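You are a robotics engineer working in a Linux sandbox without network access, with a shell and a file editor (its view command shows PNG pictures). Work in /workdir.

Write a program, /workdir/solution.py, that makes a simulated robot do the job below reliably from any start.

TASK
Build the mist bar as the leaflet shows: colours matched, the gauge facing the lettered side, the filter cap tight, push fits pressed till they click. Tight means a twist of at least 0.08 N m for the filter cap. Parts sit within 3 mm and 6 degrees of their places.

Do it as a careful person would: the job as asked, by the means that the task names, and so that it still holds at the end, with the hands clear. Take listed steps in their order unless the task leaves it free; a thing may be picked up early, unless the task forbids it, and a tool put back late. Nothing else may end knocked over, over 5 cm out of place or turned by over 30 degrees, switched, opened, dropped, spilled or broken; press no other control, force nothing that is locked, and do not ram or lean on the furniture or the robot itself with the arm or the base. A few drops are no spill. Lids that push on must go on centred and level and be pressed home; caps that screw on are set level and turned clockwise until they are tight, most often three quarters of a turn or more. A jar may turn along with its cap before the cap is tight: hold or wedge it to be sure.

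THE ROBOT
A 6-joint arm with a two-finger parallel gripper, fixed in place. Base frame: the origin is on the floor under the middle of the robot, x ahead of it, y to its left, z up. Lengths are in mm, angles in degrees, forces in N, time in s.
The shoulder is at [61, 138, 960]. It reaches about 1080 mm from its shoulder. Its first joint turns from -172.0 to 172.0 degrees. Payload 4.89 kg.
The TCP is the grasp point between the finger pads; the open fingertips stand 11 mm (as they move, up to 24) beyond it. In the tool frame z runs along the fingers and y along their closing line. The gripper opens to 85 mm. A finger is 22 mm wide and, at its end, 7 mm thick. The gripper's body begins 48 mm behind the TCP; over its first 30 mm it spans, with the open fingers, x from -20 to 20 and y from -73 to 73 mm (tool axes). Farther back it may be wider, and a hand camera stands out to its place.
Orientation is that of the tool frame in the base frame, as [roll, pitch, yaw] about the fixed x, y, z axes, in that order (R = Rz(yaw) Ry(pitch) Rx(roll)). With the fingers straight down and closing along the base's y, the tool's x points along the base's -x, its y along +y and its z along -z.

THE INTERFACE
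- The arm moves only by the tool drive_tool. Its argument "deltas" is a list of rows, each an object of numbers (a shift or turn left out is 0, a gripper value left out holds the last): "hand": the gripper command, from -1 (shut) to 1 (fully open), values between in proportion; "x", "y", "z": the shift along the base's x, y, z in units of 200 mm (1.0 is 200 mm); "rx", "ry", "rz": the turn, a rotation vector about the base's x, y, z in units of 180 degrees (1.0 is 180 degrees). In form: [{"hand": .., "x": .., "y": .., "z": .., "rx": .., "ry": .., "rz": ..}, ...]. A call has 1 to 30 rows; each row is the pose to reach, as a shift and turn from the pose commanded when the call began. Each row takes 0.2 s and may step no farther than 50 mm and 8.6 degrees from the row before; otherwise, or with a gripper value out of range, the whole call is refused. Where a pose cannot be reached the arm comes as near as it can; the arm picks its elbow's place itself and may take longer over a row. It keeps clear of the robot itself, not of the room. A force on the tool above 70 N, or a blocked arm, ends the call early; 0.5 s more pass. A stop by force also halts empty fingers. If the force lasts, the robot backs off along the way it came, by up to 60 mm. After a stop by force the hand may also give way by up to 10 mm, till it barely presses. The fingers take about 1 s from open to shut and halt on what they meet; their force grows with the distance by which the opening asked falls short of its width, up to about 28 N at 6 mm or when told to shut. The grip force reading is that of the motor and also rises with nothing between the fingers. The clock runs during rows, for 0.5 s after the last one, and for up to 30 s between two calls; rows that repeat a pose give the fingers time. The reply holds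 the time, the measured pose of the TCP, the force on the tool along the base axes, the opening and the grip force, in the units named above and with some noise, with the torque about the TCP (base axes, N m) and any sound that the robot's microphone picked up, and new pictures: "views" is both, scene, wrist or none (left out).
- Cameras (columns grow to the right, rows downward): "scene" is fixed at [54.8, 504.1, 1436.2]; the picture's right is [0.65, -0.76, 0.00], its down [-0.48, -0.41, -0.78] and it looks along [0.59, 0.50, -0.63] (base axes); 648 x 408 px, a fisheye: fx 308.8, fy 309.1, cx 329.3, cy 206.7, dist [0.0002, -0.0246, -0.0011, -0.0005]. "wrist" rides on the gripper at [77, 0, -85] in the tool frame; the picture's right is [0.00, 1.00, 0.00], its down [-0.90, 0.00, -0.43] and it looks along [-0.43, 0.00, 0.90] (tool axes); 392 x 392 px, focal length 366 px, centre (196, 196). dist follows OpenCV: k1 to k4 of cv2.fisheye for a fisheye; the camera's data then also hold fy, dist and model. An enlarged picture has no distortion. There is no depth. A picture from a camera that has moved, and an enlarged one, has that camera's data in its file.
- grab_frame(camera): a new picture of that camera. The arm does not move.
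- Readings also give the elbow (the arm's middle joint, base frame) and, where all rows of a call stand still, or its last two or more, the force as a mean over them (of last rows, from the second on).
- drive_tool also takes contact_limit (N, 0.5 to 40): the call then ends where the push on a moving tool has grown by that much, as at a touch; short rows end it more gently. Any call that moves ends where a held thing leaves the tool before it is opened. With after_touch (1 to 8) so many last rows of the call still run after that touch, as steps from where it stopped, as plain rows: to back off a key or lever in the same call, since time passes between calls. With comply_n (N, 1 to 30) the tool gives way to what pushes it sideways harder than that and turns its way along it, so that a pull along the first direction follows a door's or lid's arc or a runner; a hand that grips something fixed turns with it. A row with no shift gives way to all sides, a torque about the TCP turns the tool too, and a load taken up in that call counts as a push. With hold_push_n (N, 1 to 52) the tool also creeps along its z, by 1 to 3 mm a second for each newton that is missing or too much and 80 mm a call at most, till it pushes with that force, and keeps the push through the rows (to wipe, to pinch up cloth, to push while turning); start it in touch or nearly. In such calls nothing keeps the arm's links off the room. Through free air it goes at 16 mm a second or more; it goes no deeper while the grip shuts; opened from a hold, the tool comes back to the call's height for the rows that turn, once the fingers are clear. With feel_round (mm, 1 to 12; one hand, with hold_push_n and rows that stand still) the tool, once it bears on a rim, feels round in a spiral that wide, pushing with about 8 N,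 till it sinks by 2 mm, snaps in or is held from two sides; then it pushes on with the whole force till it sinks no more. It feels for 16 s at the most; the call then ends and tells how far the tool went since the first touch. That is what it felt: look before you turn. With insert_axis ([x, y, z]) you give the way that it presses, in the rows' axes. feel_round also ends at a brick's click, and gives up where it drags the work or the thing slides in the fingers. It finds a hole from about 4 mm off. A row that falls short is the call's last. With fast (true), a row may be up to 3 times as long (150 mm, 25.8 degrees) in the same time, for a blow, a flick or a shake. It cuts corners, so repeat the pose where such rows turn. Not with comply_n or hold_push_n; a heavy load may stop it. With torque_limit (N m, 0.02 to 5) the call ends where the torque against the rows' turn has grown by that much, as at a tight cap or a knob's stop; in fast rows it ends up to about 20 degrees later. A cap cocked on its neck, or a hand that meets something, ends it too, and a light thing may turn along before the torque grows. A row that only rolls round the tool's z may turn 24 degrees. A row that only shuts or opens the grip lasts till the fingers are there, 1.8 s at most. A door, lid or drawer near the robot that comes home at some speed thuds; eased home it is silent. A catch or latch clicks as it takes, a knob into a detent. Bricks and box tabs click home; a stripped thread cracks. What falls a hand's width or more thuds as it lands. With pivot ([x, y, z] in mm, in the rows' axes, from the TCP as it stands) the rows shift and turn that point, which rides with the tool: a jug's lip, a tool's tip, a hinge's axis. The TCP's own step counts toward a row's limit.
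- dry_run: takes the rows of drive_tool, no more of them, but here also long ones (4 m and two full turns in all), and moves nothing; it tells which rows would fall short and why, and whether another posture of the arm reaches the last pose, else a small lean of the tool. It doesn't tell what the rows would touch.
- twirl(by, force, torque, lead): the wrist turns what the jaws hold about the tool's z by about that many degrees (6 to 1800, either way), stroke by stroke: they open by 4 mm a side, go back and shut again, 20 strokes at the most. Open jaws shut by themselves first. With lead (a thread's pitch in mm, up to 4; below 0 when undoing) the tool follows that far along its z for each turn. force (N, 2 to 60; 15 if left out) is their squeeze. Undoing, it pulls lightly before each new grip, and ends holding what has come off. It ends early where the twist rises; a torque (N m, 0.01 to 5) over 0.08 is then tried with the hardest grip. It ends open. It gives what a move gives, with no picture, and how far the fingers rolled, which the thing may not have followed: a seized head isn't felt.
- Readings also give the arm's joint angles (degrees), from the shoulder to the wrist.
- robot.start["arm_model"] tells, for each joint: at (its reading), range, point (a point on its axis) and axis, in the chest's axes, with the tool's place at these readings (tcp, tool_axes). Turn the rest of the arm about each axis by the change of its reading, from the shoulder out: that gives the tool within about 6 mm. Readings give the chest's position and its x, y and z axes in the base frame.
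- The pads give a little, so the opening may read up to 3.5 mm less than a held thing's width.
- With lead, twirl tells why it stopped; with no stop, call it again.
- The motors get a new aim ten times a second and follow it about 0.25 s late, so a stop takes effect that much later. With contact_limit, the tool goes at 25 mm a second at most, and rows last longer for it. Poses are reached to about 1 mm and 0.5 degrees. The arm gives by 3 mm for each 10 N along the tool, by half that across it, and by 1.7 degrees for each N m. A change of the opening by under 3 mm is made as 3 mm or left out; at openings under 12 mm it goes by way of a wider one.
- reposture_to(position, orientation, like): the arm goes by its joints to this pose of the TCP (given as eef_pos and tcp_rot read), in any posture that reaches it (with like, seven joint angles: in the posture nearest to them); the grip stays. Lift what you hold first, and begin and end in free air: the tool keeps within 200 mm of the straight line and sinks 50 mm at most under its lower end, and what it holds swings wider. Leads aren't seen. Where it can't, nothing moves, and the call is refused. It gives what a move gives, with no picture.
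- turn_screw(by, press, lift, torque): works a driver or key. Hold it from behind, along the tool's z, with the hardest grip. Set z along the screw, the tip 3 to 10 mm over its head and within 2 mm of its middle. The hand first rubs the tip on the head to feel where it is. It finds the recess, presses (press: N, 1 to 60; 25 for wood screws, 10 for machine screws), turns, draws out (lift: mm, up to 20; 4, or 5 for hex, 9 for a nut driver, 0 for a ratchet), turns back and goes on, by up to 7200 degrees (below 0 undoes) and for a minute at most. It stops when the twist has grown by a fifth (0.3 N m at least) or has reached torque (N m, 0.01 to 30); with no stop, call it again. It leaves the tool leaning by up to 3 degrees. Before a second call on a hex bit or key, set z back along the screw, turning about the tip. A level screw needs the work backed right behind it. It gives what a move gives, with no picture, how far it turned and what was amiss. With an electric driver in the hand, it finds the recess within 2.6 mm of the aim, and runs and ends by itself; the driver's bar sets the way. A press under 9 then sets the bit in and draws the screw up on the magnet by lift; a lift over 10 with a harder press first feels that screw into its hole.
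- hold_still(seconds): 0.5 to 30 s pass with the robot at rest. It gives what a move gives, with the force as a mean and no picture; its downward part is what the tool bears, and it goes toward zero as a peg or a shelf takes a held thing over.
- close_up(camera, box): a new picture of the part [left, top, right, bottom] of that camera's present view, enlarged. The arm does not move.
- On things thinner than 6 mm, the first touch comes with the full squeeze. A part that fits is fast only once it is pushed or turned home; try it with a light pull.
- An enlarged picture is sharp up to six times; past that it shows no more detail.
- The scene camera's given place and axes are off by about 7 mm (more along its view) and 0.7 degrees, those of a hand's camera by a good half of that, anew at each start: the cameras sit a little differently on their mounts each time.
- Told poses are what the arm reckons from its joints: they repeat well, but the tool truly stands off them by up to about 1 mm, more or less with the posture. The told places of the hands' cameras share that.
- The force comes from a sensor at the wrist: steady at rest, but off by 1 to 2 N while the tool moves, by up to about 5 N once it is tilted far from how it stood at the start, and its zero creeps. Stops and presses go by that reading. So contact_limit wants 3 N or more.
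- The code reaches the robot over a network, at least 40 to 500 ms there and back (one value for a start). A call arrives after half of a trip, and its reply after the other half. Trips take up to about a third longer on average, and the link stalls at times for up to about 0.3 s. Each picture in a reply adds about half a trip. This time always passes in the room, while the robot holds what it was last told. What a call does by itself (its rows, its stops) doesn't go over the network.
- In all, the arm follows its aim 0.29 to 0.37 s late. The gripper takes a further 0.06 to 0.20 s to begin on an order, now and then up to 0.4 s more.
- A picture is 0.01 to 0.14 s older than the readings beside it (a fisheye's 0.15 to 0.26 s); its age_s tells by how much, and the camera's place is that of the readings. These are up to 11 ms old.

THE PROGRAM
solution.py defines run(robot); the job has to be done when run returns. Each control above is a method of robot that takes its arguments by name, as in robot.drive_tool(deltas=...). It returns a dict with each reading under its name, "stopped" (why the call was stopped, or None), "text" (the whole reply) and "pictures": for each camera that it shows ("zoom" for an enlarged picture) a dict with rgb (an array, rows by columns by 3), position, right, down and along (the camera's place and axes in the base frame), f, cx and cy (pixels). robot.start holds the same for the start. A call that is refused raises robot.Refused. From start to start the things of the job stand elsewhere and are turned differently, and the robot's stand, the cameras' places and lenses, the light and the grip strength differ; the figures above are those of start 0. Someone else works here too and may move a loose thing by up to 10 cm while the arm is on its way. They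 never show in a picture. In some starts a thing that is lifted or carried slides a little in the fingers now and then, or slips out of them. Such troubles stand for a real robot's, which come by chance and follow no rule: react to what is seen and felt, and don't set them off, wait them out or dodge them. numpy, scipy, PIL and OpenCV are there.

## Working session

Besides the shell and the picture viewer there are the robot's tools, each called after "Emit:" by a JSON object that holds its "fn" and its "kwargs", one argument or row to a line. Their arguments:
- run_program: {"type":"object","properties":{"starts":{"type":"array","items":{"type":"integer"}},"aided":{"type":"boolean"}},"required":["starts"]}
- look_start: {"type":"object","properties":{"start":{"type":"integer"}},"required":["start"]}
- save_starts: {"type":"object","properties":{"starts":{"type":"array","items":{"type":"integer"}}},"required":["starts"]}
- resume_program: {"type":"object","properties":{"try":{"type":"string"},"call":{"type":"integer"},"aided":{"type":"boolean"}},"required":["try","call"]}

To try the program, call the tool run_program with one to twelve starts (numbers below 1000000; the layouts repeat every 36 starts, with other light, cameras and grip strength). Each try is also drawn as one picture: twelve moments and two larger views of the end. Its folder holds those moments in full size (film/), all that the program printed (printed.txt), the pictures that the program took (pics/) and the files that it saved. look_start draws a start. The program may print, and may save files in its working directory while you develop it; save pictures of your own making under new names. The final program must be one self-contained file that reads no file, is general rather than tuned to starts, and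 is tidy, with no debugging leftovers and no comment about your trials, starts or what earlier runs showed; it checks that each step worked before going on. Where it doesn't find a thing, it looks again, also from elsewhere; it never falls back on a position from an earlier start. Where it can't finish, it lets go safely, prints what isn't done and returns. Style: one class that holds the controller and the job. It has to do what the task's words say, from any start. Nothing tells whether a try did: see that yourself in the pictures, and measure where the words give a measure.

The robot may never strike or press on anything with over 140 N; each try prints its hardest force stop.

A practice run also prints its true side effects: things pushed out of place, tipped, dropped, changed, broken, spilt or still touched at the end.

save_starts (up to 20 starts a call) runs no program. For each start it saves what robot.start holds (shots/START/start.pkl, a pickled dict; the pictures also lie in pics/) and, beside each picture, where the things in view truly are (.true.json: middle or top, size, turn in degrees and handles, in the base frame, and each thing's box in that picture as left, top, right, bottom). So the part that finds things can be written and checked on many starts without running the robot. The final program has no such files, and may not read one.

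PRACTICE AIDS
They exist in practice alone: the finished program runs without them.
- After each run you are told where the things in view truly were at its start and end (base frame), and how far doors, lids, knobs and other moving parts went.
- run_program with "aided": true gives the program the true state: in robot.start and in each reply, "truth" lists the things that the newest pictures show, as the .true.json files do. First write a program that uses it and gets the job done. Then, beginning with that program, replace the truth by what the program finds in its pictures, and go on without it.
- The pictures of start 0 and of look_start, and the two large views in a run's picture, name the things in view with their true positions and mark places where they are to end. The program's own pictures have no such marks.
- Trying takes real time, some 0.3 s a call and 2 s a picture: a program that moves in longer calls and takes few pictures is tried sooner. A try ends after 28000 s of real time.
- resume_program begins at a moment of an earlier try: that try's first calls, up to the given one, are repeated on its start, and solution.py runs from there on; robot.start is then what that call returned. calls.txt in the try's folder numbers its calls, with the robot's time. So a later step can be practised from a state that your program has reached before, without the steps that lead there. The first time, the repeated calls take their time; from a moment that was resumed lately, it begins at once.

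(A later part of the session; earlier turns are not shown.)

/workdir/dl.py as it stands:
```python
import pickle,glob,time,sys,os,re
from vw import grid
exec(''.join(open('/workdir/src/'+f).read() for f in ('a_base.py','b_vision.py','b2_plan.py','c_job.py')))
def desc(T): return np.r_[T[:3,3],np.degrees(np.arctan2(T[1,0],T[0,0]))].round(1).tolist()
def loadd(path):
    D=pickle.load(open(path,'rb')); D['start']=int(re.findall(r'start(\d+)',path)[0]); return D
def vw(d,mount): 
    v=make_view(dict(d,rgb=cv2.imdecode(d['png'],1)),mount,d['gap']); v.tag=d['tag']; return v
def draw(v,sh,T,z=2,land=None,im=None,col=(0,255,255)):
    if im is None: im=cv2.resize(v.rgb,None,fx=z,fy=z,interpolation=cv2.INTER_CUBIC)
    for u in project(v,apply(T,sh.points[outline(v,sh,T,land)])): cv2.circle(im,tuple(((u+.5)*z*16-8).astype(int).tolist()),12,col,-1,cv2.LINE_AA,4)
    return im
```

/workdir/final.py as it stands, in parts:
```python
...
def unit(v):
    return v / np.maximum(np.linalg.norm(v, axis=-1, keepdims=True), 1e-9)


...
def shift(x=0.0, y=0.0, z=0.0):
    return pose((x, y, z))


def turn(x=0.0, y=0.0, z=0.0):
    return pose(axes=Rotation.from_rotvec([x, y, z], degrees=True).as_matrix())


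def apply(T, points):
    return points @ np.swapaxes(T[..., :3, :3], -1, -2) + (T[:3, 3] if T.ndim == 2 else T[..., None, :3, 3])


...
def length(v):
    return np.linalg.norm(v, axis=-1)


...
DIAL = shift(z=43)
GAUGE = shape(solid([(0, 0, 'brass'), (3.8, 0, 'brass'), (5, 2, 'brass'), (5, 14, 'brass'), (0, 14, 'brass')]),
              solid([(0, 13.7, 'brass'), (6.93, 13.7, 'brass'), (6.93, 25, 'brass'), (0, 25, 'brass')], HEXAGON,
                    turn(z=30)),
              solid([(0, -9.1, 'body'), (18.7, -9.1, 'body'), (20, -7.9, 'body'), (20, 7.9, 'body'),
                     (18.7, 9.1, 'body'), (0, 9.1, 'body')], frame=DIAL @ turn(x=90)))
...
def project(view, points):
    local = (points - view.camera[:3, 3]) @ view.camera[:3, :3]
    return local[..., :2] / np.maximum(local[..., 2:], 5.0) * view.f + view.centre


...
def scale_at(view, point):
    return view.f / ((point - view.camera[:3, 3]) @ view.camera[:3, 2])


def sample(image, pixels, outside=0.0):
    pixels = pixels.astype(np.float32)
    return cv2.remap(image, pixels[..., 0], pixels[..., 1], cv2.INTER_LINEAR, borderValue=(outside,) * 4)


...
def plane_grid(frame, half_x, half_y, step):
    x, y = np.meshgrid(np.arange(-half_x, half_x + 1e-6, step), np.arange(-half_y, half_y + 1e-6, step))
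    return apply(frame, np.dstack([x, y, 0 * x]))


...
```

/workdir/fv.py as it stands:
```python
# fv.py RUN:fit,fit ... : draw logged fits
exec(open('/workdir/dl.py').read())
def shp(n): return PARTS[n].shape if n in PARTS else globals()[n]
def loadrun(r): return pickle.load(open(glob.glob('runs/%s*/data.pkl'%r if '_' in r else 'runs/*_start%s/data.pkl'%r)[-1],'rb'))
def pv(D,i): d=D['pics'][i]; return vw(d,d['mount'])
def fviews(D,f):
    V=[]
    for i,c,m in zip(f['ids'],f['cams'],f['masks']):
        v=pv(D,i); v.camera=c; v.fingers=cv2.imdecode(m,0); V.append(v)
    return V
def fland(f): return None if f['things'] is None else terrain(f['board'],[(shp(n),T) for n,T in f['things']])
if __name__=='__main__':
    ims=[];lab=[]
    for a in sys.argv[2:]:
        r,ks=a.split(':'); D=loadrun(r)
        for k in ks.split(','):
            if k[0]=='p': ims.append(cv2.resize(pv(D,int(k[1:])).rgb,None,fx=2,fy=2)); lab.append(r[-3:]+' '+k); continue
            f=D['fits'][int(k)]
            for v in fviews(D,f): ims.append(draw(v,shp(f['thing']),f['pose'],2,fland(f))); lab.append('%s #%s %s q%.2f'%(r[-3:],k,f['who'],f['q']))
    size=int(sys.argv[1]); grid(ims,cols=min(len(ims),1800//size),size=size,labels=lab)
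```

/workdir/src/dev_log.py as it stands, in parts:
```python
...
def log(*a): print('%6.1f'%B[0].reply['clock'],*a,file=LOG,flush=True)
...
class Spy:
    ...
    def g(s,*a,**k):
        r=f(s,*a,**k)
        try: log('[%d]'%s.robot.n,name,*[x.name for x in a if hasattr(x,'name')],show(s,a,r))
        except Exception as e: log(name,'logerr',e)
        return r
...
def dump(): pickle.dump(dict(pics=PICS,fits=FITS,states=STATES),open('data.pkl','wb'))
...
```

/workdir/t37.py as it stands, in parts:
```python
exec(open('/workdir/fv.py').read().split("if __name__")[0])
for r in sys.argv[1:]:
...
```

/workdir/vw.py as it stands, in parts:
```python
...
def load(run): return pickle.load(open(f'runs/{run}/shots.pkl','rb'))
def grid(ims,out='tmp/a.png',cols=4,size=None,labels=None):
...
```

View /workdir/runs/030_start3052/film.png

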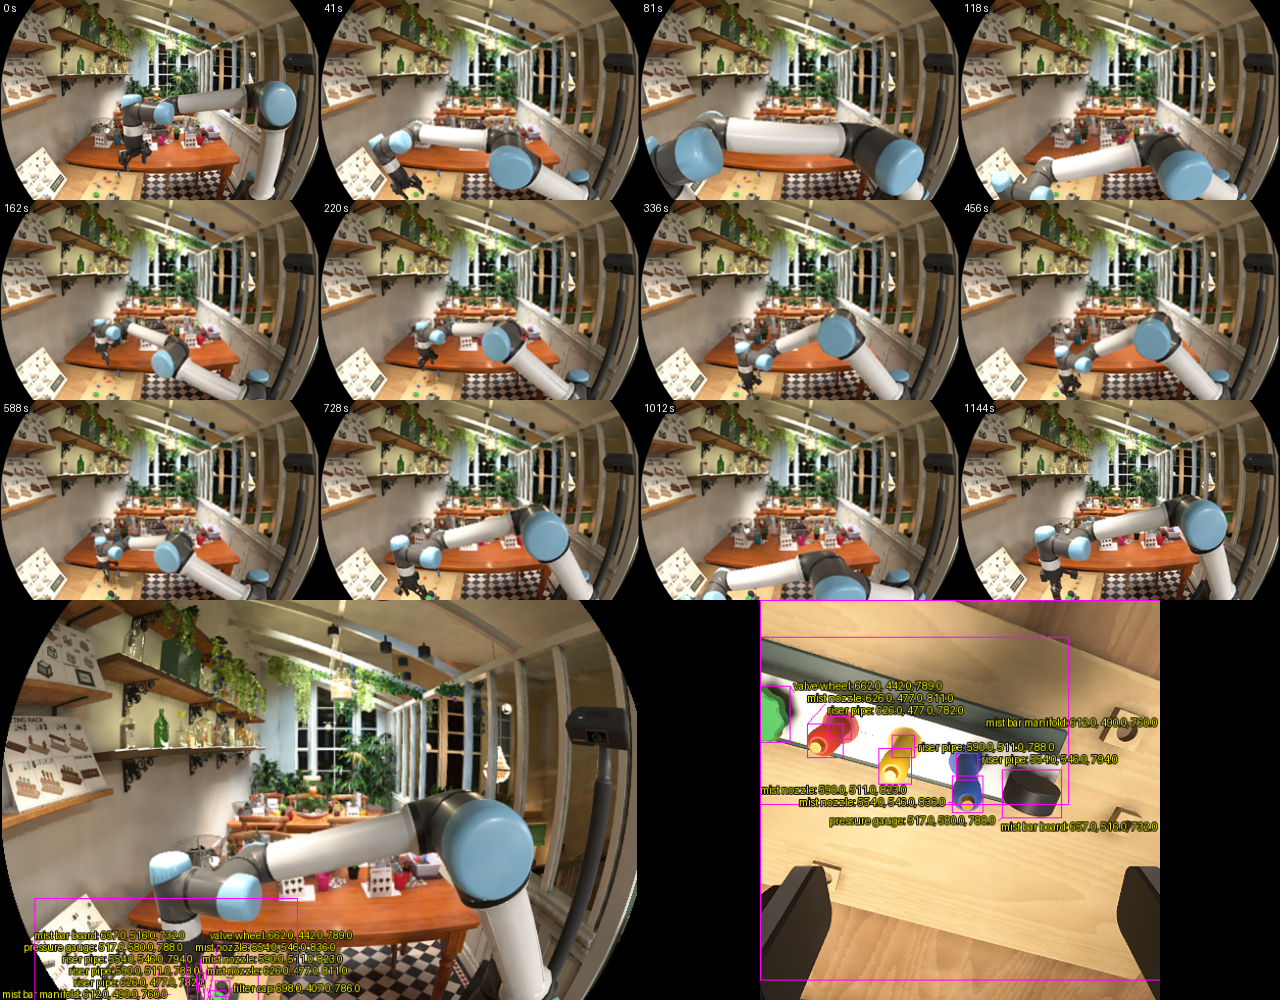

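```bash
cd /workdir && awk '$1>=970 && $1<=1125' runs/030_start3049/log.txt | cut -c1-170 | grep -v nudge | head -70; echo; awk '$1>=1225 && $1<=1290' runs/030_start3049/log.txt | cut -c1-170 | grep -v nudge | head -30
```

```text
 973.5   fit#62 measure_held gauge q0.90 shown 169 d [-0.2, 0.1, 0.1] rot [0.1, 0.2, -0.0]
 973.5 [356] measure_held (np.True_, '#62', 'q0 0.90', 'best', [8], [np.float64(0.91)], 'tip', [-0.0, 0.1, -0.0], 'rot', [0.1, 0.6, -0.0])
 973.5   fit#63 track_manifold MANIFOLD_TOP q0.87 shown 319 d [-0.1, 0.3, 0.1] rot [0.0, -0.0, -0.1]
 973.5 [357] has_room True
 977.2     call 360 drive_tool stopped in row 3: the force on the tool changed by as much as was asked; the commanded pose now lies on the row's line, as far along as the
 978.5 [360] lower (13.5, 'F', [0.3, 0.9, -0.4], 'gap', 40.0)
 990.7 [369] ease_in 1.1
 993.4     call 372 drive_tool heard: snap F [-2.3, 1.4, 20.4] gap 39.7
 994.7 [372] ease_in 4.1
 998.8 [375] insert gauge True
 998.8 [375] fit_in gauge True
1002.3 [377] carry gauge (True, 'left at', [125.4, 1.2, 17.0])
1002.3 [377] carry gauge (True, array([685.24885496, 332.43604124, 786.18719218]))
1015.4   fit#64 track_manifold MANIFOLD_TOP q0.62 shown 649 d [0.0, -0.4, 0.2] rot [-0.0, -0.0, 0.2]
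1015.4   fit#65 seen_at_seat gauge q0.14 shown 316 d [2.6, -1.4, -4.4] rot [4.0, 7.0, 7.7]
1015.4   fit#66 seen_at_seat gauge q0.21 shown 329 d [1.0, -0.8, 0.3] rot [-2.2, 2.7, 10.7]
1015.4   fit#67 seen_at_seat gauge q0.20 shown 331 d [-0.4, 0.1, 0.1] rot [0.9, 1.5, 3.5]
1015.4   fit#68 seen_at_seat gauge q0.69 shown 348 d [-0.1, 0.2, 0.1] rot [0.2, 0.0, 20.2]
1015.4   fit#69 seen_at_seat gauge q0.69 shown 348 d [-0.1, 0.2, 0.1] rot [0.2, 0.0, 0.3]
1015.4   fit#70 seen_at_seat gauge q0.69 shown 349 d [-0.1, 0.2, 0.1] rot [0.3, 0.1, -19.7]
1015.4   fit#71 seen_at_seat gauge q0.19 shown 350 d [-1.2, 0.3, 0.9] rot [-0.4, 2.4, -7.7]
1015.4   fit#72 seen_at_seat gauge q0.18 shown 349 d [-1.0, 0.5, 1.0] rot [-0.8, 3.4, -19.6]
1015.4   fit#73 seen_at_seat gauge q0.13 shown 315 d [1.9, -0.8, -5.9] rot [-1.9, -0.5, -12.0]
1015.4   fit#74 seen_at_seat gauge q0.12 shown 352 d [1.5, -1.5, -0.2] rot [8.3, 2.7, 5.7]
1015.4   fit#75 seen_at_seat gauge q0.19 shown 329 d [0.8, -0.7, -5.6] rot [-2.1, 2.3, 9.7]
1015.4   fit#76 seen_at_seat gauge q0.21 shown 325 d [-0.6, -0.1, -4.5] rot [0.6, 3.2, 1.5]
1015.4   fit#77 seen_at_seat gauge q0.69 shown 348 d [-0.1, 0.2, -5.9] rot [0.2, 0.0, 20.2]
1015.4   fit#78 seen_at_seat gauge q0.69 shown 348 d [-0.1, 0.2, -5.9] rot [0.2, 0.0, 0.2]
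1015.4   fit#79 seen_at_seat gauge q0.69 shown 349 d [-0.1, 0.2, -5.9] rot [0.3, 0.2, -19.7]
1015.4   fit#80 seen_at_seat gauge q0.18 shown 350 d [-0.9, 0.1, -4.4] rot [-0.8, 0.4, -5.7]
1015.4   fit#81 seen_at_seat gauge q0.20 shown 350 d [-0.6, 0.2, -4.4] rot [-1.3, 1.1, -18.7]
1015.4   fit#82 seen_at_seat gauge q0.13 shown 346 d [-3.2, 0.7, 5.0] rot [4.6, -0.5, -4.4]
1015.4 [382] look_at_seat gauge lean 0.2
1015.4 [382] confirm gauge False
1015.4 [382] plan gauge tilt 0>0 w18 cost1.4/5.9 open 34,34 final
1033.3   fit#83 pick gauge q0.89 shown 146 d [0.4, 0.3, 0.0] rot [-0.0, 0.0, -0.2]
1037.5 [387] lower (0.3, 'F', [0.6, -0.8, -0.4], 'gap', 33.9)
1039.2     call 389 drive_tool stopped in row 2: the force on the tool changed by as much as was asked; the commanded pose now lies on the row's line, as far along as the
1040.3     call 390 drive_tool stopped in row 3: the force on the tool changed by as much as was asked; the commanded pose now lies on the row's line, as far along as the
1042.7 [391] lower (0.2, 'F', [0.1, 0.0, 0.0], 'gap', 18.0)
1046.0 [393] pick gauge False
1061.6   fit#84 track_manifold MANIFOLD_TOP q0.64 shown 649 d [0.1, 0.3, -0.2] rot [0.0, 0.0, 0.1]
1061.6   fit#85 seen_at_seat gauge q0.14 shown 316 d [3.0, -1.5, -4.8] rot [4.1, 7.6, 6.7]
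1061.6   fit#86 seen_at_seat gauge q0.22 shown 329 d [1.2, -0.9, 0.2] rot [-2.5, 3.2, 11.2]
1061.6   fit#87 seen_at_seat gauge q0.17 shown 331 d [-0.4, 0.0, -0.3] rot [1.8, 1.5, 5.6]
1061.6   fit#88 seen_at_seat gauge q0.71 shown 348 d [-0.0, 0.2, 0.1] rot [0.2, 0.1, 20.3]
1061.6   fit#89 seen_at_seat gauge q0.71 shown 348 d [-0.0, 0.2, 0.1] rot [0.2, 0.1, 0.3]
1061.6   fit#90 seen_at_seat gauge q0.71 shown 349 d [-0.0, 0.2, 0.1] rot [0.2, 0.1, -19.6]
1061.6   fit#91 seen_at_seat gauge q0.20 shown 350 d [-1.2, 0.0, 0.7] rot [0.9, 3.0, -10.0]
1061.6   fit#92 seen_at_seat gauge q0.18 shown 348 d [-0.8, 0.1, 1.4] rot [-0.4, 2.0, -18.8]
1061.6   fit#93 seen_at_seat gauge q0.14 shown 315 d [1.4, 0.3, -6.0] rot [0.6, 1.7, -9.4]
1061.6   fit#94 seen_at_seat gauge q0.12 shown 342 d [1.4, -1.6, 0.0] rot [6.5, 1.1, 6.1]
1061.6   fit#95 seen_at_seat gauge q0.21 shown 329 d [1.2, -0.9, -5.7] rot [-2.7, 3.1, 11.3]
1061.6   fit#96 seen_at_seat gauge q0.18 shown 332 d [-1.2, -0.1, -4.5] rot [2.6, 3.9, 4.3]
1061.6   fit#97 seen_at_seat gauge q0.71 shown 348 d [-0.0, 0.2, -5.9] rot [0.2, 0.1, 20.3]
1061.6   fit#98 seen_at_seat gauge q0.71 shown 348 d [-0.0, 0.2, -5.9] rot [0.2, 0.1, 0.3]
1061.6   fit#99 seen_at_seat gauge q0.71 shown 348 d [-0.0, 0.2, -5.9] rot [0.2, 0.2, -19.6]
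1061.6   fit#100 seen_at_seat gauge q0.18 shown 350 d [-0.9, 0.1, -4.2] rot [-0.3, 1.1, -5.8]
1061.6   fit#101 seen_at_seat gauge q0.20 shown 350 d [-0.6, -0.1, -4.1] rot [-0.9, 0.6, -18.0]
1061.6   fit#102 seen_at_seat gauge q0.12 shown 352 d [-2.8, 0.6, 5.3] rot [4.0, -1.4, -5.3]
1061.6 [398] look_at_seat gauge lean 0.2
1061.6 [398] confirm gauge False
1061.6 [398] plan gauge tilt 0>0 w18 cost1.4/5.9 open 34,34 final
1069.6   fit#103 pick gauge q0.86 shown 146 d [0.1, 0.2, -0.0] rot [-0.0, 0.0, -0.2]
1073.8 [402] lower (-0.7, 'F', [0.5, 0.1, 0.0], 'gap', 34.5)
1075.5     call 404 drive_tool stopped in row 2: the force on the tool changed by as much as was asked; the commanded pose now lies on the row's line, as far along as the
1076.7     call 405 drive_tool stopped in row 3: the force on the tool changed by as much as was asked; the commanded pose now lies on the row's line, as far along as the
1079.9 [406] lower (-0.8, 'F', [1.0, 0.1, -3.0], 'gap', 18.0)
1083.9 [408] pick gauge False
1096.3   fit#104 track_manifold MANIFOLD_TOP q0.63 shown 648 d [0.2, 0.1, -0.2] rot [0.0, 0.0, 0.0]

1227.1 [468] pick gauge False
1239.6   fit#184 track_manifold MANIFOLD_TOP q0.63 shown 649 d [-0.1, -0.1, 0.1] rot [-0.0, -0.0, -0.1]
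1239.6   fit#185 seen_at_seat gauge q0.15 shown 345 d [2.3, -0.7, -2.2] rot [3.4, 7.5, 14.0]
1239.6   fit#186 seen_at_seat gauge q0.20 shown 328 d [0.9, -0.2, 1.0] rot [-0.3, 2.0, 9.0]
1239.6   fit#187 seen_at_seat gauge q0.19 shown 332 d [-0.8, 0.4, 0.2] rot [3.1, 3.4, 7.9]
1239.6   fit#188 seen_at_seat gauge q0.68 shown 348 d [0.3, 0.3, 1.2] rot [-0.2, -0.2, 20.6]
1239.6   fit#189 seen_at_seat gauge q0.68 shown 348 d [0.3, 0.3, 1.3] rot [-0.1, -0.2, 0.7]
1239.6   fit#190 seen_at_seat gauge q0.68 shown 348 d [0.2, 0.3, 1.3] rot [-0.0, -0.2, -19.3]
1239.6   fit#191 seen_at_seat gauge q0.18 shown 349 d [-1.0, -0.1, 0.5] rot [0.1, 3.4, -8.7]
1239.6   fit#192 seen_at_seat gauge q0.18 shown 348 d [-0.4, 0.8, 0.7] rot [-0.1, 3.4, -19.6]
1239.6   fit#193 seen_at_seat gauge q0.17 shown 315 d [1.3, 1.2, -5.1] rot [1.5, 2.7, -6.6]
1239.6   fit#194 seen_at_seat gauge q0.12 shown 340 d [2.2, -2.9, -3.8] rot [4.9, 3.2, 13.5]
1239.6   fit#195 seen_at_seat gauge q0.19 shown 328 d [0.9, -0.1, -4.8] rot [-0.2, 2.2, 9.1]
1239.6   fit#196 seen_at_seat gauge q0.17 shown 332 d [-0.8, -0.3, -4.3] rot [1.3, 2.4, 6.1]
1239.6   fit#197 seen_at_seat gauge q0.68 shown 348 d [0.3, 0.3, -4.7] rot [-0.2, -0.2, 20.6]
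1239.6   fit#198 seen_at_seat gauge q0.68 shown 348 d [0.3, 0.3, -4.7] rot [-0.1, -0.3, 0.6]
1239.6   fit#199 seen_at_seat gauge q0.68 shown 348 d [0.3, 0.3, -4.7] rot [-0.1, -0.3, -19.3]
1239.6   fit#200 seen_at_seat gauge q0.17 shown 349 d [-0.9, -0.2, -4.2] rot [0.4, 1.5, -6.0]
1239.6   fit#201 seen_at_seat gauge q0.20 shown 349 d [-0.5, 0.1, -3.3] rot [-0.8, 1.2, -18.0]
1239.6   fit#202 seen_at_seat gauge q0.16 shown 335 d [-1.2, -2.0, 1.1] rot [6.0, -5.9, -4.8]
1239.6 [473] look_at_seat gauge lean 0.3
1239.6 [473] confirm gauge False
1239.6 [473] plan gauge tilt 0>0 w18 cost1.5/5.9 open 34,34 final
1248.4   fit#203 pick gauge q0.82 shown 146 d [-0.1, 0.3, -0.0] rot [-0.0, 0.0, -0.0]
1252.3 [477] lower (-0.3, 'F', [1.3, -0.1, -0.1], 'gap', 34.5)
1256.5 [479] pick gauge True
1267.4   fit#204 measure_held gauge q0.80 shown 95 d [0.8, 0.3, 0.5] rot [0.1, 0.5, 0.1]
1267.4 [482] measure_held (np.True_, '#204', 'q0 0.80', 'best', [8], [np.float64(0.82)], 'tip', [1.3, 0.2, 0.5], 'rot', [-0.1, 0.8, 0.4])
1267.4   fit#205 track_manifold MANIFOLD_TOP q0.78 shown 154 d [0.1, 0.3, -0.1] rot [0.0, 0.0, -0.1]
1267.4 [483] has_room True
```

```bash
cd /workdir && awk '$1>=715 && $1<=812' runs/030_start3050/log.txt | cut -c1-200 | head -50
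```

```text
 723.5   fit#32 track_manifold MANIFOLD_TOP q0.81 shown 1144 d [0.2, 0.1, -0.7] rot [-0.0, -0.0, -0.0]
 723.5   fit#33 seen_at_seat yellow riser q0.71 shown 332 d [0.1, 0.1, 0.4] rot [0.2, -0.3, -0.3]
 723.5   fit#34 seen_at_seat yellow riser q0.72 shown 332 d [0.0, 0.1, -5.5] rot [0.2, -0.3, 4.7]
 723.5 [233] look_at_seat yellow riser lean 0.4
 723.5 [233] confirm yellow riser True
 723.5 [233] add yellow riser True
 723.5 [233] plan blue riser tilt 15>14 w15 cost1.6/5.9 open 31,31 final
 735.3   fit#35 pick blue riser q0.87 shown 187 d [0.1, 0.1, -0.0] rot [0.1, -0.0, -2.9]
 739.7 [237] lower (0.4, 'F', [0.7, 0.7, -0.3], 'gap', 30.7)
 743.8 [239] pick blue riser True
 743.8     call 240 drive_tool heard: snap|stopped in row 25: the held thing left the tool; the commanded pose is now the measured one F [0.2, -1.1, 2.8] gap 0.0
 749.6 [240] fit_in blue riser False
 753.0 [242] carry blue riser (False, 'left at', [75.5, -0.0, 58.8])
 753.0 [242] carry blue riser (False, array([686.07347149, 472.48864325, 828.36252844]))
 765.3   fit#36 track_manifold MANIFOLD_TOP q0.81 shown 1199 d [0.3, -0.1, -0.8] rot [-0.0, -0.0, -0.0]
 765.3   fit#37 seen_at_seat blue riser q0.78 shown 377 d [-0.1, 0.1, 0.5] rot [0.1, 0.0, 0.0]
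 765.3   fit#38 seen_at_seat blue riser q0.78 shown 378 d [-0.1, 0.1, -5.5] rot [0.1, 0.0, -4.0]
 765.3 [247] look_at_seat blue riser lean 0.1
 765.3 [247] confirm blue riser False
 765.3 [247] plan blue riser tilt 14>14 w15 cost1.6/5.9 open 31,31 final
 778.2   fit#39 pick blue riser q0.82 shown 193 d [-0.4, -0.2, 0.0] rot [-0.0, -0.0, 0.0]
 782.4 [251] lower (0.5, 'F', [0.3, -0.1, 0.8], 'gap', 31.4)
 784.0     call 253 drive_tool stopped in row 2: the force on the tool changed by as much as was asked; the commanded pose now lies on the row's line, as far along as the tool got F [-0.7, -1.4, 0.6] 
 785.1     call 254 drive_tool stopped in row 3: the force on the tool changed by as much as was asked; the commanded pose now lies on the row's line, as far along as the tool got F [-2.4, -2.7, 0.4] 
 787.5 [255] lower (0.7, 'F', [-2.6, -2.9, 0.6], 'gap', 14.9)
 791.3 [257] pick blue riser False
 803.6   fit#40 track_manifold MANIFOLD_TOP q0.82 shown 1207 d [-0.6, -0.4, -0.6] rot [-0.0, -0.0, 0.2]
 803.6   fit#41 seen_at_seat blue riser q0.74 shown 378 d [-0.1, 0.2, 0.5] rot [0.2, 0.1, 4.6]
 803.6   fit#42 seen_at_seat blue riser q0.75 shown 378 d [-0.1, 0.2, -5.5] rot [0.2, 0.1, 3.7]
 803.6 [262] look_at_seat blue riser lean 0.2
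 803.6 [262] confirm blue riser True
 803.6 [262] add blue riser True
 803.6 [262] plan red nozzle tilt 38>52 w19 cost2.5/8.7 open 35,35 final
```

```bash
cd /workdir && grep -E 'gauge' runs/030_start3049/log.txt | grep -v seen_at_seat | cut -c1-170 | head -24; echo ...; awk '$1>=1252' runs/030_start3049/log.txt | cut -c1-170 | grep -v -E 'nudge|seen_at_seat' | head -40; python fv.py 440 030_start3049:69,62,189 | tail -2
```

```text
 122.4   rec gauge q0.24 c0.53 m590 [389.6, 376.4, 743.4] tilt 112 pics [20, 21]
 138.2   rec gauge q0.79 c0.77 m2493 [353.8, 408.1, 728.0] tilt 89 pics [22, 23]
 251.7   rec gauge q0.11 c0.09 m28 [497.3, 223.9, 745.1] tilt 74 pics [36, 37]
 898.4 [333] plan gauge tilt 0>0 w63 cost2.9/18.3 open 79,79 halt [275.3, 602.1, 740.3, -112.5, 90.0]
 931.8   fit#59 pick gauge q0.82 shown 225 d [0.0, 0.1, -0.0] rot [-0.0, -0.0, 0.1]
 940.0 [340] pick gauge True
 943.5   fit#60 measure_held gauge q0.85 shown 185 d [0.0, -0.4, 0.1] rot [0.2, -0.1, 0.1]
 951.5 [347] carry gauge (True, 'left at', [-327.0, -83.8, -29.1])
 951.5 [347] carry gauge (True, array([304.53055592, 590.60685663, 739.9732294 ]))
 951.5 [347] plan gauge tilt 44>44 w40 cost1.8/11.4 open 56,49 final
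 957.7   fit#61 pick gauge q0.92 shown 199 d [-0.3, 0.1, -0.1] rot [-0.0, -0.0, 0.0]
 965.2 [353] pick gauge True
 973.5   fit#62 measure_held gauge q0.90 shown 169 d [-0.2, 0.1, 0.1] rot [0.1, 0.2, -0.0]
 998.8 [375] insert gauge True
 998.8 [375] fit_in gauge True
1002.3 [377] carry gauge (True, 'left at', [125.4, 1.2, 17.0])
1002.3 [377] carry gauge (True, array([685.24885496, 332.43604124, 786.18719218]))
1015.4 [382] look_at_seat gauge lean 0.2
1015.4 [382] confirm gauge False
1015.4 [382] plan gauge tilt 0>0 w18 cost1.4/5.9 open 34,34 final
1033.3   fit#83 pick gauge q0.89 shown 146 d [0.4, 0.3, 0.0] rot [-0.0, 0.0, -0.2]
1046.0 [393] pick gauge False
1061.6 [398] look_at_seat gauge lean 0.2
1061.6 [398] confirm gauge False
...
1252.3 [477] lower (-0.3, 'F', [1.3, -0.1, -0.1], 'gap', 34.5)
1256.5 [479] pick gauge True
1267.4   fit#204 measure_held gauge q0.80 shown 95 d [0.8, 0.3, 0.5] rot [0.1, 0.5, 0.1]
1267.4 [482] measure_held (np.True_, '#204', 'q0 0.80', 'best', [8], [np.float64(0.82)], 'tip', [1.3, 0.2, 0.5], 'rot', [-0.1, 0.8, 0.4])
1267.4   fit#205 track_manifold MANIFOLD_TOP q0.78 shown 154 d [0.1, 0.3, -0.1] rot [0.0, 0.0, -0.1]
1267.4 [483] has_room True
1271.0     call 486 drive_tool stopped in row 3: the force on the tool changed by as much as was asked; the commanded pose now lies on the row's line, as far along as the
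1272.4 [486] lower (11.8, 'F', [0.5, 0.6, -0.8], 'gap', 18.0)
1284.5 [495] ease_in 0.9
1287.2     call 498 drive_tool heard: snap F [-2.4, 1.4, 19.5] gap 18.0
1288.6 [498] ease_in 4.8
1291.3 [500] insert gauge True
1291.3 [500] fit_in gauge True
1295.0 [502] carry gauge (True, 'left at', [124.5, 0.1, 17.3])
1295.0 [502] carry gauge (True, array([683.57946321, 331.7997554 , 786.35739923]))
1306.2   fit#206 track_manifold MANIFOLD_TOP q0.64 shown 635 d [-0.3, -0.3, -0.1] rot [-0.0, 0.0, 0.1]
1306.2 [506] look_at_seat gauge lean 0.9
1306.2 [506] confirm gauge True
1306.2 [506] add gauge True
1322.7   fit#225 track_manifold MANIFOLD_TOP q0.89 shown 937 d [0.3, 0.1, 0.3] rot [-0.0, -0.0, -0.1]
1322.7 [512] look_at_seat red nozzle lean 0.4
1335.0   fit#228 track_manifold MANIFOLD_TOP q0.86 shown 1013 d [0.1, 0.1, 0.2] rot [-0.0, -0.0, 0.0]
1335.0 [517] look_at_seat yellow nozzle lean 0.8
1347.4   fit#231 track_manifold MANIFOLD_TOP q0.81 shown 848 d [-0.2, -0.1, 0.1] rot [-0.0, -0.0, 0.0]
1347.4 [522] look_at_seat blue nozzle lean 1.2
1347.4 end cpu 208
```

View /workdir/tmp/a.png

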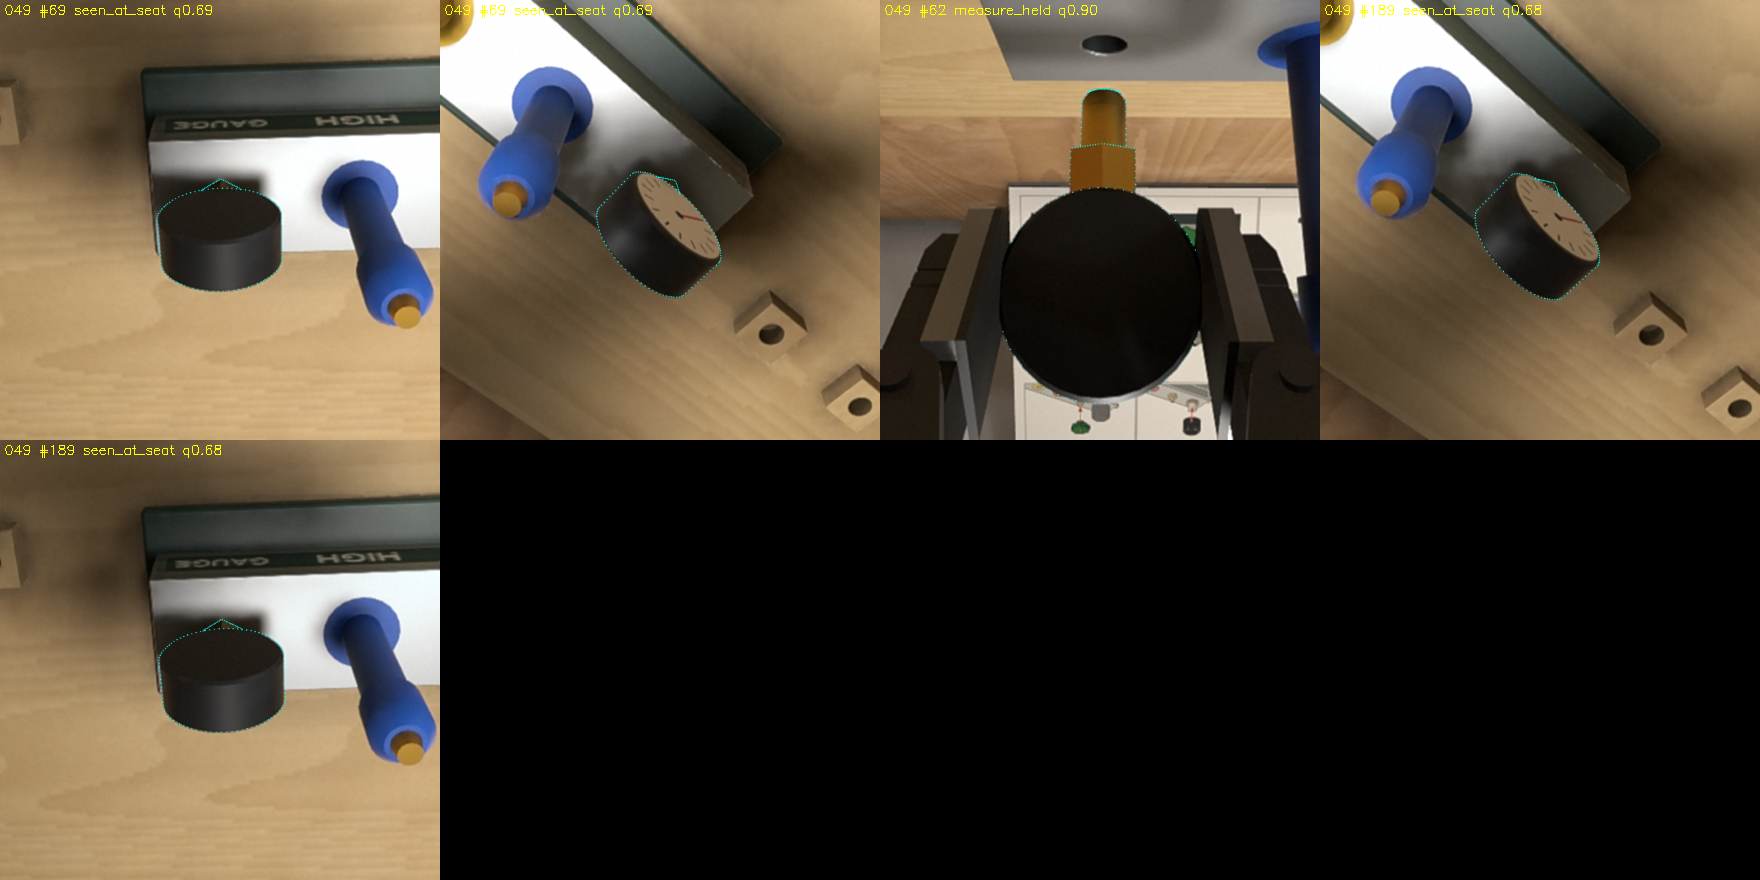

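```bash
cd /workdir && python fv.py 440 030_start3049:p22,p23,59,60,61 | tail -2
```

```text
(no output)
```

View /workdir/tmp/a.png

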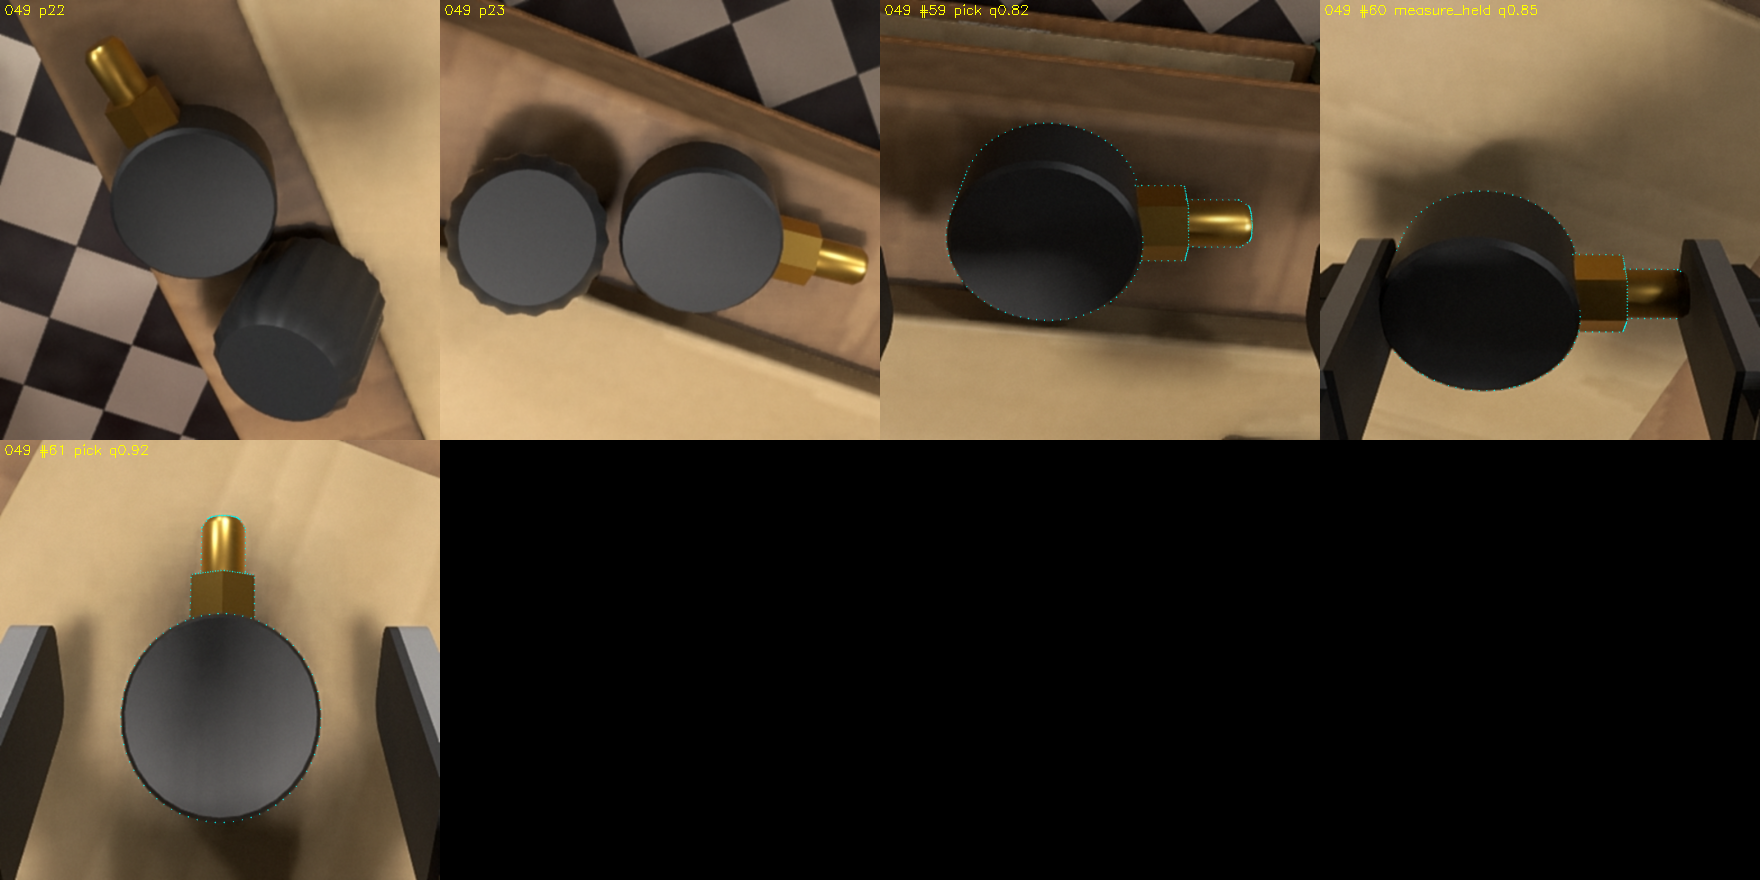

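```bash
cd /workdir && cat dl.py | head -30; cat > t38.py <<'E'
# dataset of gauge faces/backs: rectified patches
exec(open('/workdir/fv.py').read().split("if __name__")[0])
import re
out=[]
for f in sorted(glob.glob('runs/0*_*/data.pkl')):
    r=f.split('/')[1]
    if r[:3] not in ('019','020','021','025','028','030'): continue
    try: D=pickle.load(open(f,'rb'))
    except Exception as e: continue
    L=open(f.replace('data.pkl','log.txt')).read()
    items=[]
    best={}
    for k,F in enumerate(D['fits']):
        if F['thing']!='gauge' or F['q']<0.5: continue
        if F['who'] in('pick','seen_at_seat'):
            key=tuple(F['ids'])
            if key not in best or F['q']>best[key]['q']: best[key]=F
    for F in best.values():
        for v in fviews(D,F): items.append((F['who'],v,F['pose'],F['board']))
    S=[s for k,s in sorted(D['states'].items()) if 'gauge' in s['loose']]
    m=[x for x in re.findall(r'rec gauge q([\d.]+) c[-\d.]+ m(\d+) (\[.*?\]) tilt \d+ pics (\[.*?\])',L)]
    if S:
        T=S[0]['loose']['gauge']
        for q,mer,c,p in m:
            if float(q)>0.5 and length(np.array(eval(c))-apply(T,GAUGE.centre))<4:
                for i in eval(p): items.append(('rec',pv(D,i),T,S[0]['board']))
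    for who,v,T,board in items:
        for side in (1,-1):
            face=T@DIAL@turn(x=90*side)@shift(z=9)
            facing=unit(v.camera[:3,3]-face[:3,3])@face[:3,2]
            if facing<0.03: continue
            patch=sample(v.rgb,project(v,plane_grid(face,22,22,0.25)),np.nan)
            around=np.nanmedian(sample(v.smooth[...,2],project(v,plane_grid(shift(*face[:2,3],board[2,3]),45,45,3)),np.nan))
            out.append(dict(run=r,who=who,side=side,facing=facing,patch=patch.astype(np.float16),around=around,id=None,scale=scale_at(v,face[:3,3])))
pickle.dump(out,open('tmp/faces.pkl','wb')); print(len(out))
E
python t38.py 2>&1 | tail -3
```

```text
import pickle,glob,time,sys,os,re
from vw import grid
exec(''.join(open('/workdir/src/'+f).read() for f in ('a_base.py','b_vision.py','b2_plan.py','c_job.py')))
def desc(T): return np.r_[T[:3,3],np.degrees(np.arctan2(T[1,0],T[0,0]))].round(1).tolist()
def loadd(path):
    D=pickle.load(open(path,'rb')); D['start']=int(re.findall(r'start(\d+)',path)[0]); return D
def vw(d,mount): 
    v=make_view(dict(d,rgb=cv2.imdecode(d['png'],1)),mount,d['gap']); v.tag=d['tag']; return v
def draw(v,sh,T,z=2,land=None,im=None,col=(0,255,255)):
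    if im is None: im=cv2.resize(v.rgb,None,fx=z,fy=z,interpolation=cv2.INTER_CUBIC)
    for u in project(v,apply(T,sh.points[outline(v,sh,T,land)])): cv2.circle(im,tuple(((u+.5)*z*16-8).astype(int).tolist()),12,col,-1,cv2.LINE_AA,4)
    return im
331
```

```bash
cd /workdir && cat > t39.py <<'E'
exec(open('/workdir/fv.py').read().split("if __name__")[0])
O=pickle.load(open('tmp/faces.pkl','rb'))
rad=length(plane_grid(np.eye(4),22,22,0.25))
for o in O:
    p=o['patch'].astype(np.float32); g=p.mean(2)
    if o['run']=='030_start3049' and o['who']!='seen_at_seat' : pass
    o['old']=np.log(np.nanmedian(p[...,2][rad<13])/o['around'])
    o['med']=np.nanmedian(g[rad<13])
    l=np.log(np.nan_to_num(g,nan=o['med'])+15)
    dog=cv2.GaussianBlur(l,(0,0),2)-cv2.GaussianBlur(l,(0,0),6)
    o['tex']=np.sqrt((dog[rad<13]**2).mean()); o['min']=-np.percentile(dog[rad<13],0.5)
for side in (1,-1):
    S=[o for o in O if o['side']==side]; print(side,len(S))
    for lo,hi in ((0,.2),(.2,.35),(.35,.6),(.6,1)):
        s=[o for o in S if lo<=o['facing']<hi]
        if s: print('  facing',lo,len(s),*[k+str(np.nanpercentile([o[k] for o in s],[0,5,25,75,95,100]).round(3 if k in('tex','min') else 2 if k=='old' else 0).tolist()) for k in('old','med','tex','min')],sep='\n      ' )
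S=sorted([o for o in O if o['facing']>0.15],key=lambda o:o['tex'])
A=[o for o in S if o['side']==1][:24]; Bk=[o for o in S if o['side']==-1][-24:]
grid([np.nan_to_num(o['patch'].astype(np.float32)) for o in A+Bk],cols=12,size=150,labels=['%s %.2f %.3f'%(o['run'][-4:],o['facing'],o['tex']) for o in A+Bk])
E
python t39.py 2>&1 | cut -c1-200
```

```text
1 74
  facing
      0
      6
      old[0.0, 0.0, 0.03, 0.11, 0.15, 0.15]
      med[113.0, 113.0, 115.0, 144.0, 154.0, 156.0]
      tex[0.025, 0.029, 0.043, 0.049, 0.05, 0.05]
      min[0.111, 0.142, 0.236, 0.246, 0.259, 0.262]
  facing
      0.2
      6
      old[-0.06, -0.05, 0.04, 0.54, 0.7, 0.72]
      med[88.0, 91.0, 100.0, 134.0, 160.0, 166.0]
      tex[0.038, 0.039, 0.044, 0.069, 0.083, 0.086]
      min[0.22, 0.229, 0.263, 0.421, 0.544, 0.583]
  facing
      0.35
      49
      old[-0.83, -0.8, 0.4, 0.67, 0.8, 0.86]
      med[27.0, 29.0, 107.0, 128.0, 150.0, 162.0]
      tex[0.007, 0.008, 0.062, 0.093, 0.114, 0.119]
      min[0.018, 0.019, 0.452, 0.652, 0.723, 0.762]
  facing
      0.6
      13
      old[-0.74, -0.68, -0.04, 0.17, 0.69, 0.79]
      med[19.0, 22.0, 63.0, 83.0, 150.0, 240.0]
      tex[0.003, 0.003, 0.006, 0.016, 0.077, 0.091]
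      min[0.006, 0.007, 0.014, 0.052, 0.499, 0.592]
-1 257
  facing
      0
      15
      old[-0.61, -0.6, -0.53, -0.19, -0.18, -0.17]
      med[32.0, 34.0, 39.0, 53.0, 67.0, 67.0]
      tex[0.005, 0.005, 0.008, 0.014, 0.016, 0.017]
      min[0.013, 0.014, 0.022, 0.037, 0.045, 0.051]
  facing
      0.2
      51
      old[-1.05, -0.98, -0.83, -0.21, 0.48, 0.5]
      med[22.0, 23.0, 30.0, 51.0, 108.0, 117.0]
      tex[0.003, 0.005, 0.006, 0.015, 0.057, 0.058]
      min[0.009, 0.012, 0.016, 0.037, 0.373, 0.384]
  facing
      0.35
      12
      old[-0.91, -0.91, -0.84, -0.78, -0.47, -0.1]
      med[22.0, 22.0, 26.0, 30.0, 34.0, 35.0]
      tex[0.006, 0.006, 0.008, 0.015, 0.016, 0.016]
      min[0.015, 0.015, 0.02, 0.036, 0.042, 0.042]
  facing
      0.6
      179
      old[-1.46, -1.07, -0.54, -0.04, 0.13, 0.51]
      med[12.0, 18.0, 33.0, 77.0, 104.0, 130.0]
      tex[0.002, 0.002, 0.003, 0.008, 0.014, 0.023]
      min[0.003, 0.005, 0.008, 0.024, 0.049, 0.073]
```

View /workdir/tmp/a.png

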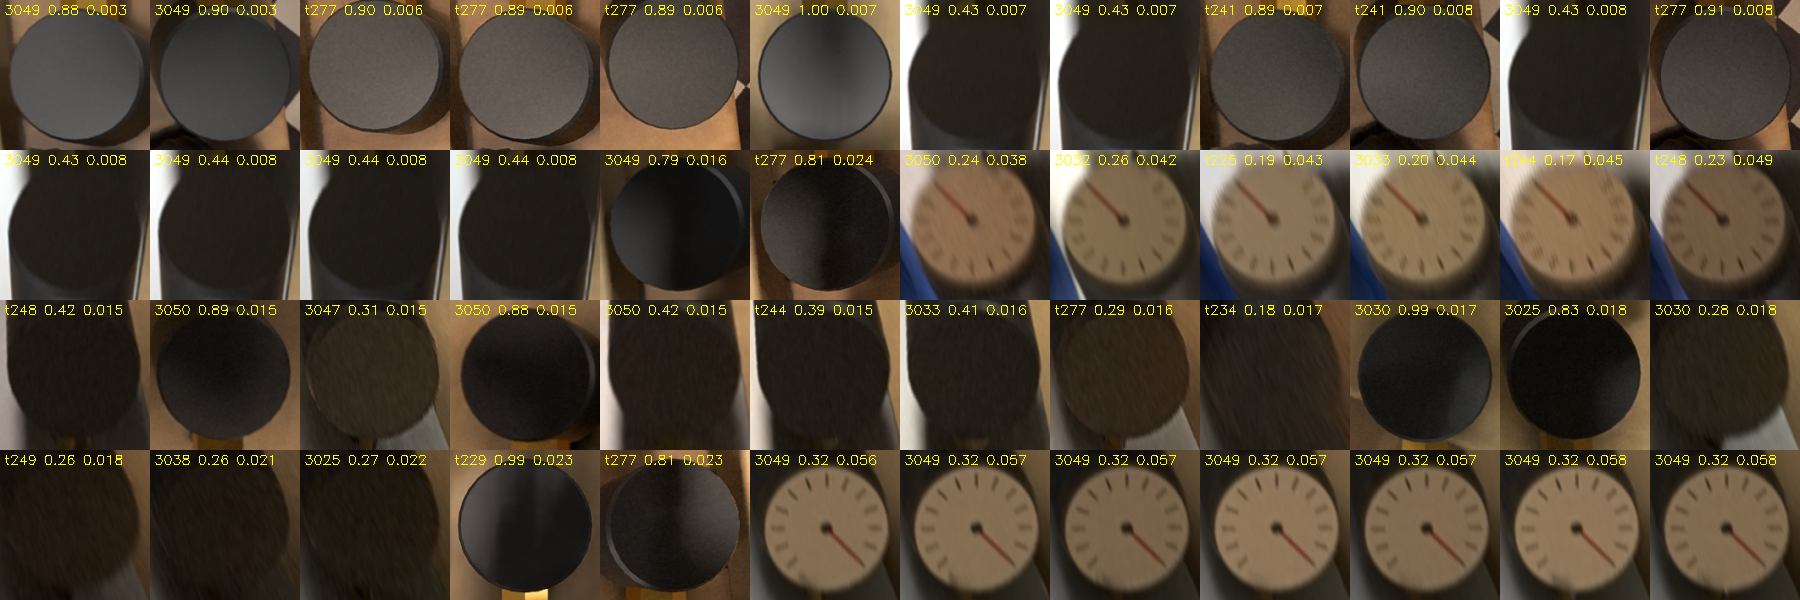

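```bash
cd /workdir && cat > t40.py <<'E'
exec(open('/workdir/fv.py').read().split("if __name__")[0])
O=pickle.load(open('tmp/faces.pkl','rb'))
for o in O:
    p=cv2.GaussianBlur(np.nan_to_num(o['patch'].astype(np.float32)),(0,0),0.8*4/max(o['scale'],1))[::2,::2][44-18:44+19,44-18:44+19]
    l=np.log(p[...,1]+25)
    o['hub']=(cv2.GaussianBlur(l,(0,0),5)-l)[11:-11,11:-11].max()
    o['face']=(o['side']==1)
    if o['run'][-4:] in('3049','t277','t241'): o['face']=o['hub']>0.12
for face in (True,False):
    for lo,hi in ((0,.1),(.1,.2),(.2,.35),(.35,.6),(.6,1.1)):
        s=[o['hub'] for o in O if o['face']==face and lo<=o['facing']<hi]
        if s: print(face,lo,len(s),np.percentile(s,[0,5,50,95,100]).round(3))
E
python t40.py | cut -c1-200; grep -n "face_forward" src/*.py; grep -E 'gauge' runs/021_start277/log.txt | grep -v seen_at | cut -c1-150 | head -30
```

```text
True 0.1 6 [0.241 0.302 0.499 0.541 0.544]
True 0.2 13 [0.474 0.507 0.751 0.977 1.136]
True 0.35 42 [0.808 0.841 1.044 1.146 1.183]
True 0.6 4 [0.143 0.144 0.437 0.849 0.87 ]
False 0 5 [0.017 0.017 0.029 0.049 0.051]
False 0.1 10 [0.02  0.022 0.034 0.078 0.094]
False 0.2 44 [0.015 0.017 0.028 0.077 0.097]
False 0.35 19 [0.022 0.023 0.032 0.067 0.067]
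False 0.6 188 [0.005 0.009 0.027 0.073 0.12 ]
src/b_vision.py:440:def face_forward(gauge, views, board):
src/c_job.py:246:        self.loose[part.name] = face_forward(T, views, self.board) if part.shape is GAUGE else T
src/c_job.py:534:        return face_forward(found.pose, views, self.board) if faced else found.pose
 126.1   rec gauge q0.35 c0.55 m827 [365.6, 391.8, 736.6] tilt 106 pics [20, 21]
 157.3   rec gauge q0.82 c0.75 m2493 [353.3, 409.7, 729.6] tilt 90 pics [24, 25]
 238.0   rec gauge q0.24 c0.14 m54 [498.9, 221.4, 744.4] tilt 49 pics [36, 37]
 909.3 [334] plan gauge tilt 0>0 w63 cost2.9/18.3 open 79,79 halt [273.8, 603.3, 741.6, -112.3, 90.0]
 939.8   fit#60 pick gauge q0.86 shown 226 d [0.2, 0.1, -0.1] rot [0.0, 0.0, 0.1]
 951.1 [343] pick gauge False
 965.1   rec gauge q0.88 c0.74 m2594 [351.0, 411.9, 728.9] tilt 89 pics [89, 90]
 965.1 [349] search gauge True
 965.1 [349] plan gauge tilt 0>0 w63 cost2.9/19.0 open 79,79 halt [314.9, 620.5, 741.6, -22.3, 90.0]
 996.9   fit#61 pick gauge q0.88 shown 226 d [-0.1, 0.2, -0.1] rot [0.0, 0.0, 0.0]
1004.8 [356] pick gauge True
1009.0   fit#62 measure_held gauge q0.94 shown 188 d [0.6, -0.9, 0.6] rot [0.0, -0.1, -0.2]
1017.8 [363] carry gauge (True, 'left at', [-327.2, -86.0, -29.2])
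1017.8 [363] carry gauge (True, array([302.90437832, 591.29923202, 740.81634168]))
1017.8 [363] plan gauge tilt 51>37 w40 cost1.9/11.6 open 56,49 final
1024.7   fit#63 pick gauge q0.81 shown 176 d [-0.4, -0.6, -0.2] rot [-0.0, 0.0, 0.1]
1033.2 [369] pick gauge True
1041.6   fit#64 measure_held gauge q0.85 shown 114 d [0.7, 0.1, 0.8] rot [0.0, -0.0, 0.1]
1057.9 [383] insert gauge True
1057.9 [383] fit_in gauge True
1061.2 [385] carry gauge (True, 'left at', [125.0, -0.0, 17.7])
1061.2 [385] carry gauge (True, array([683.81190897, 332.29088841, 787.90119448]))
1074.8 [390] add gauge True
```

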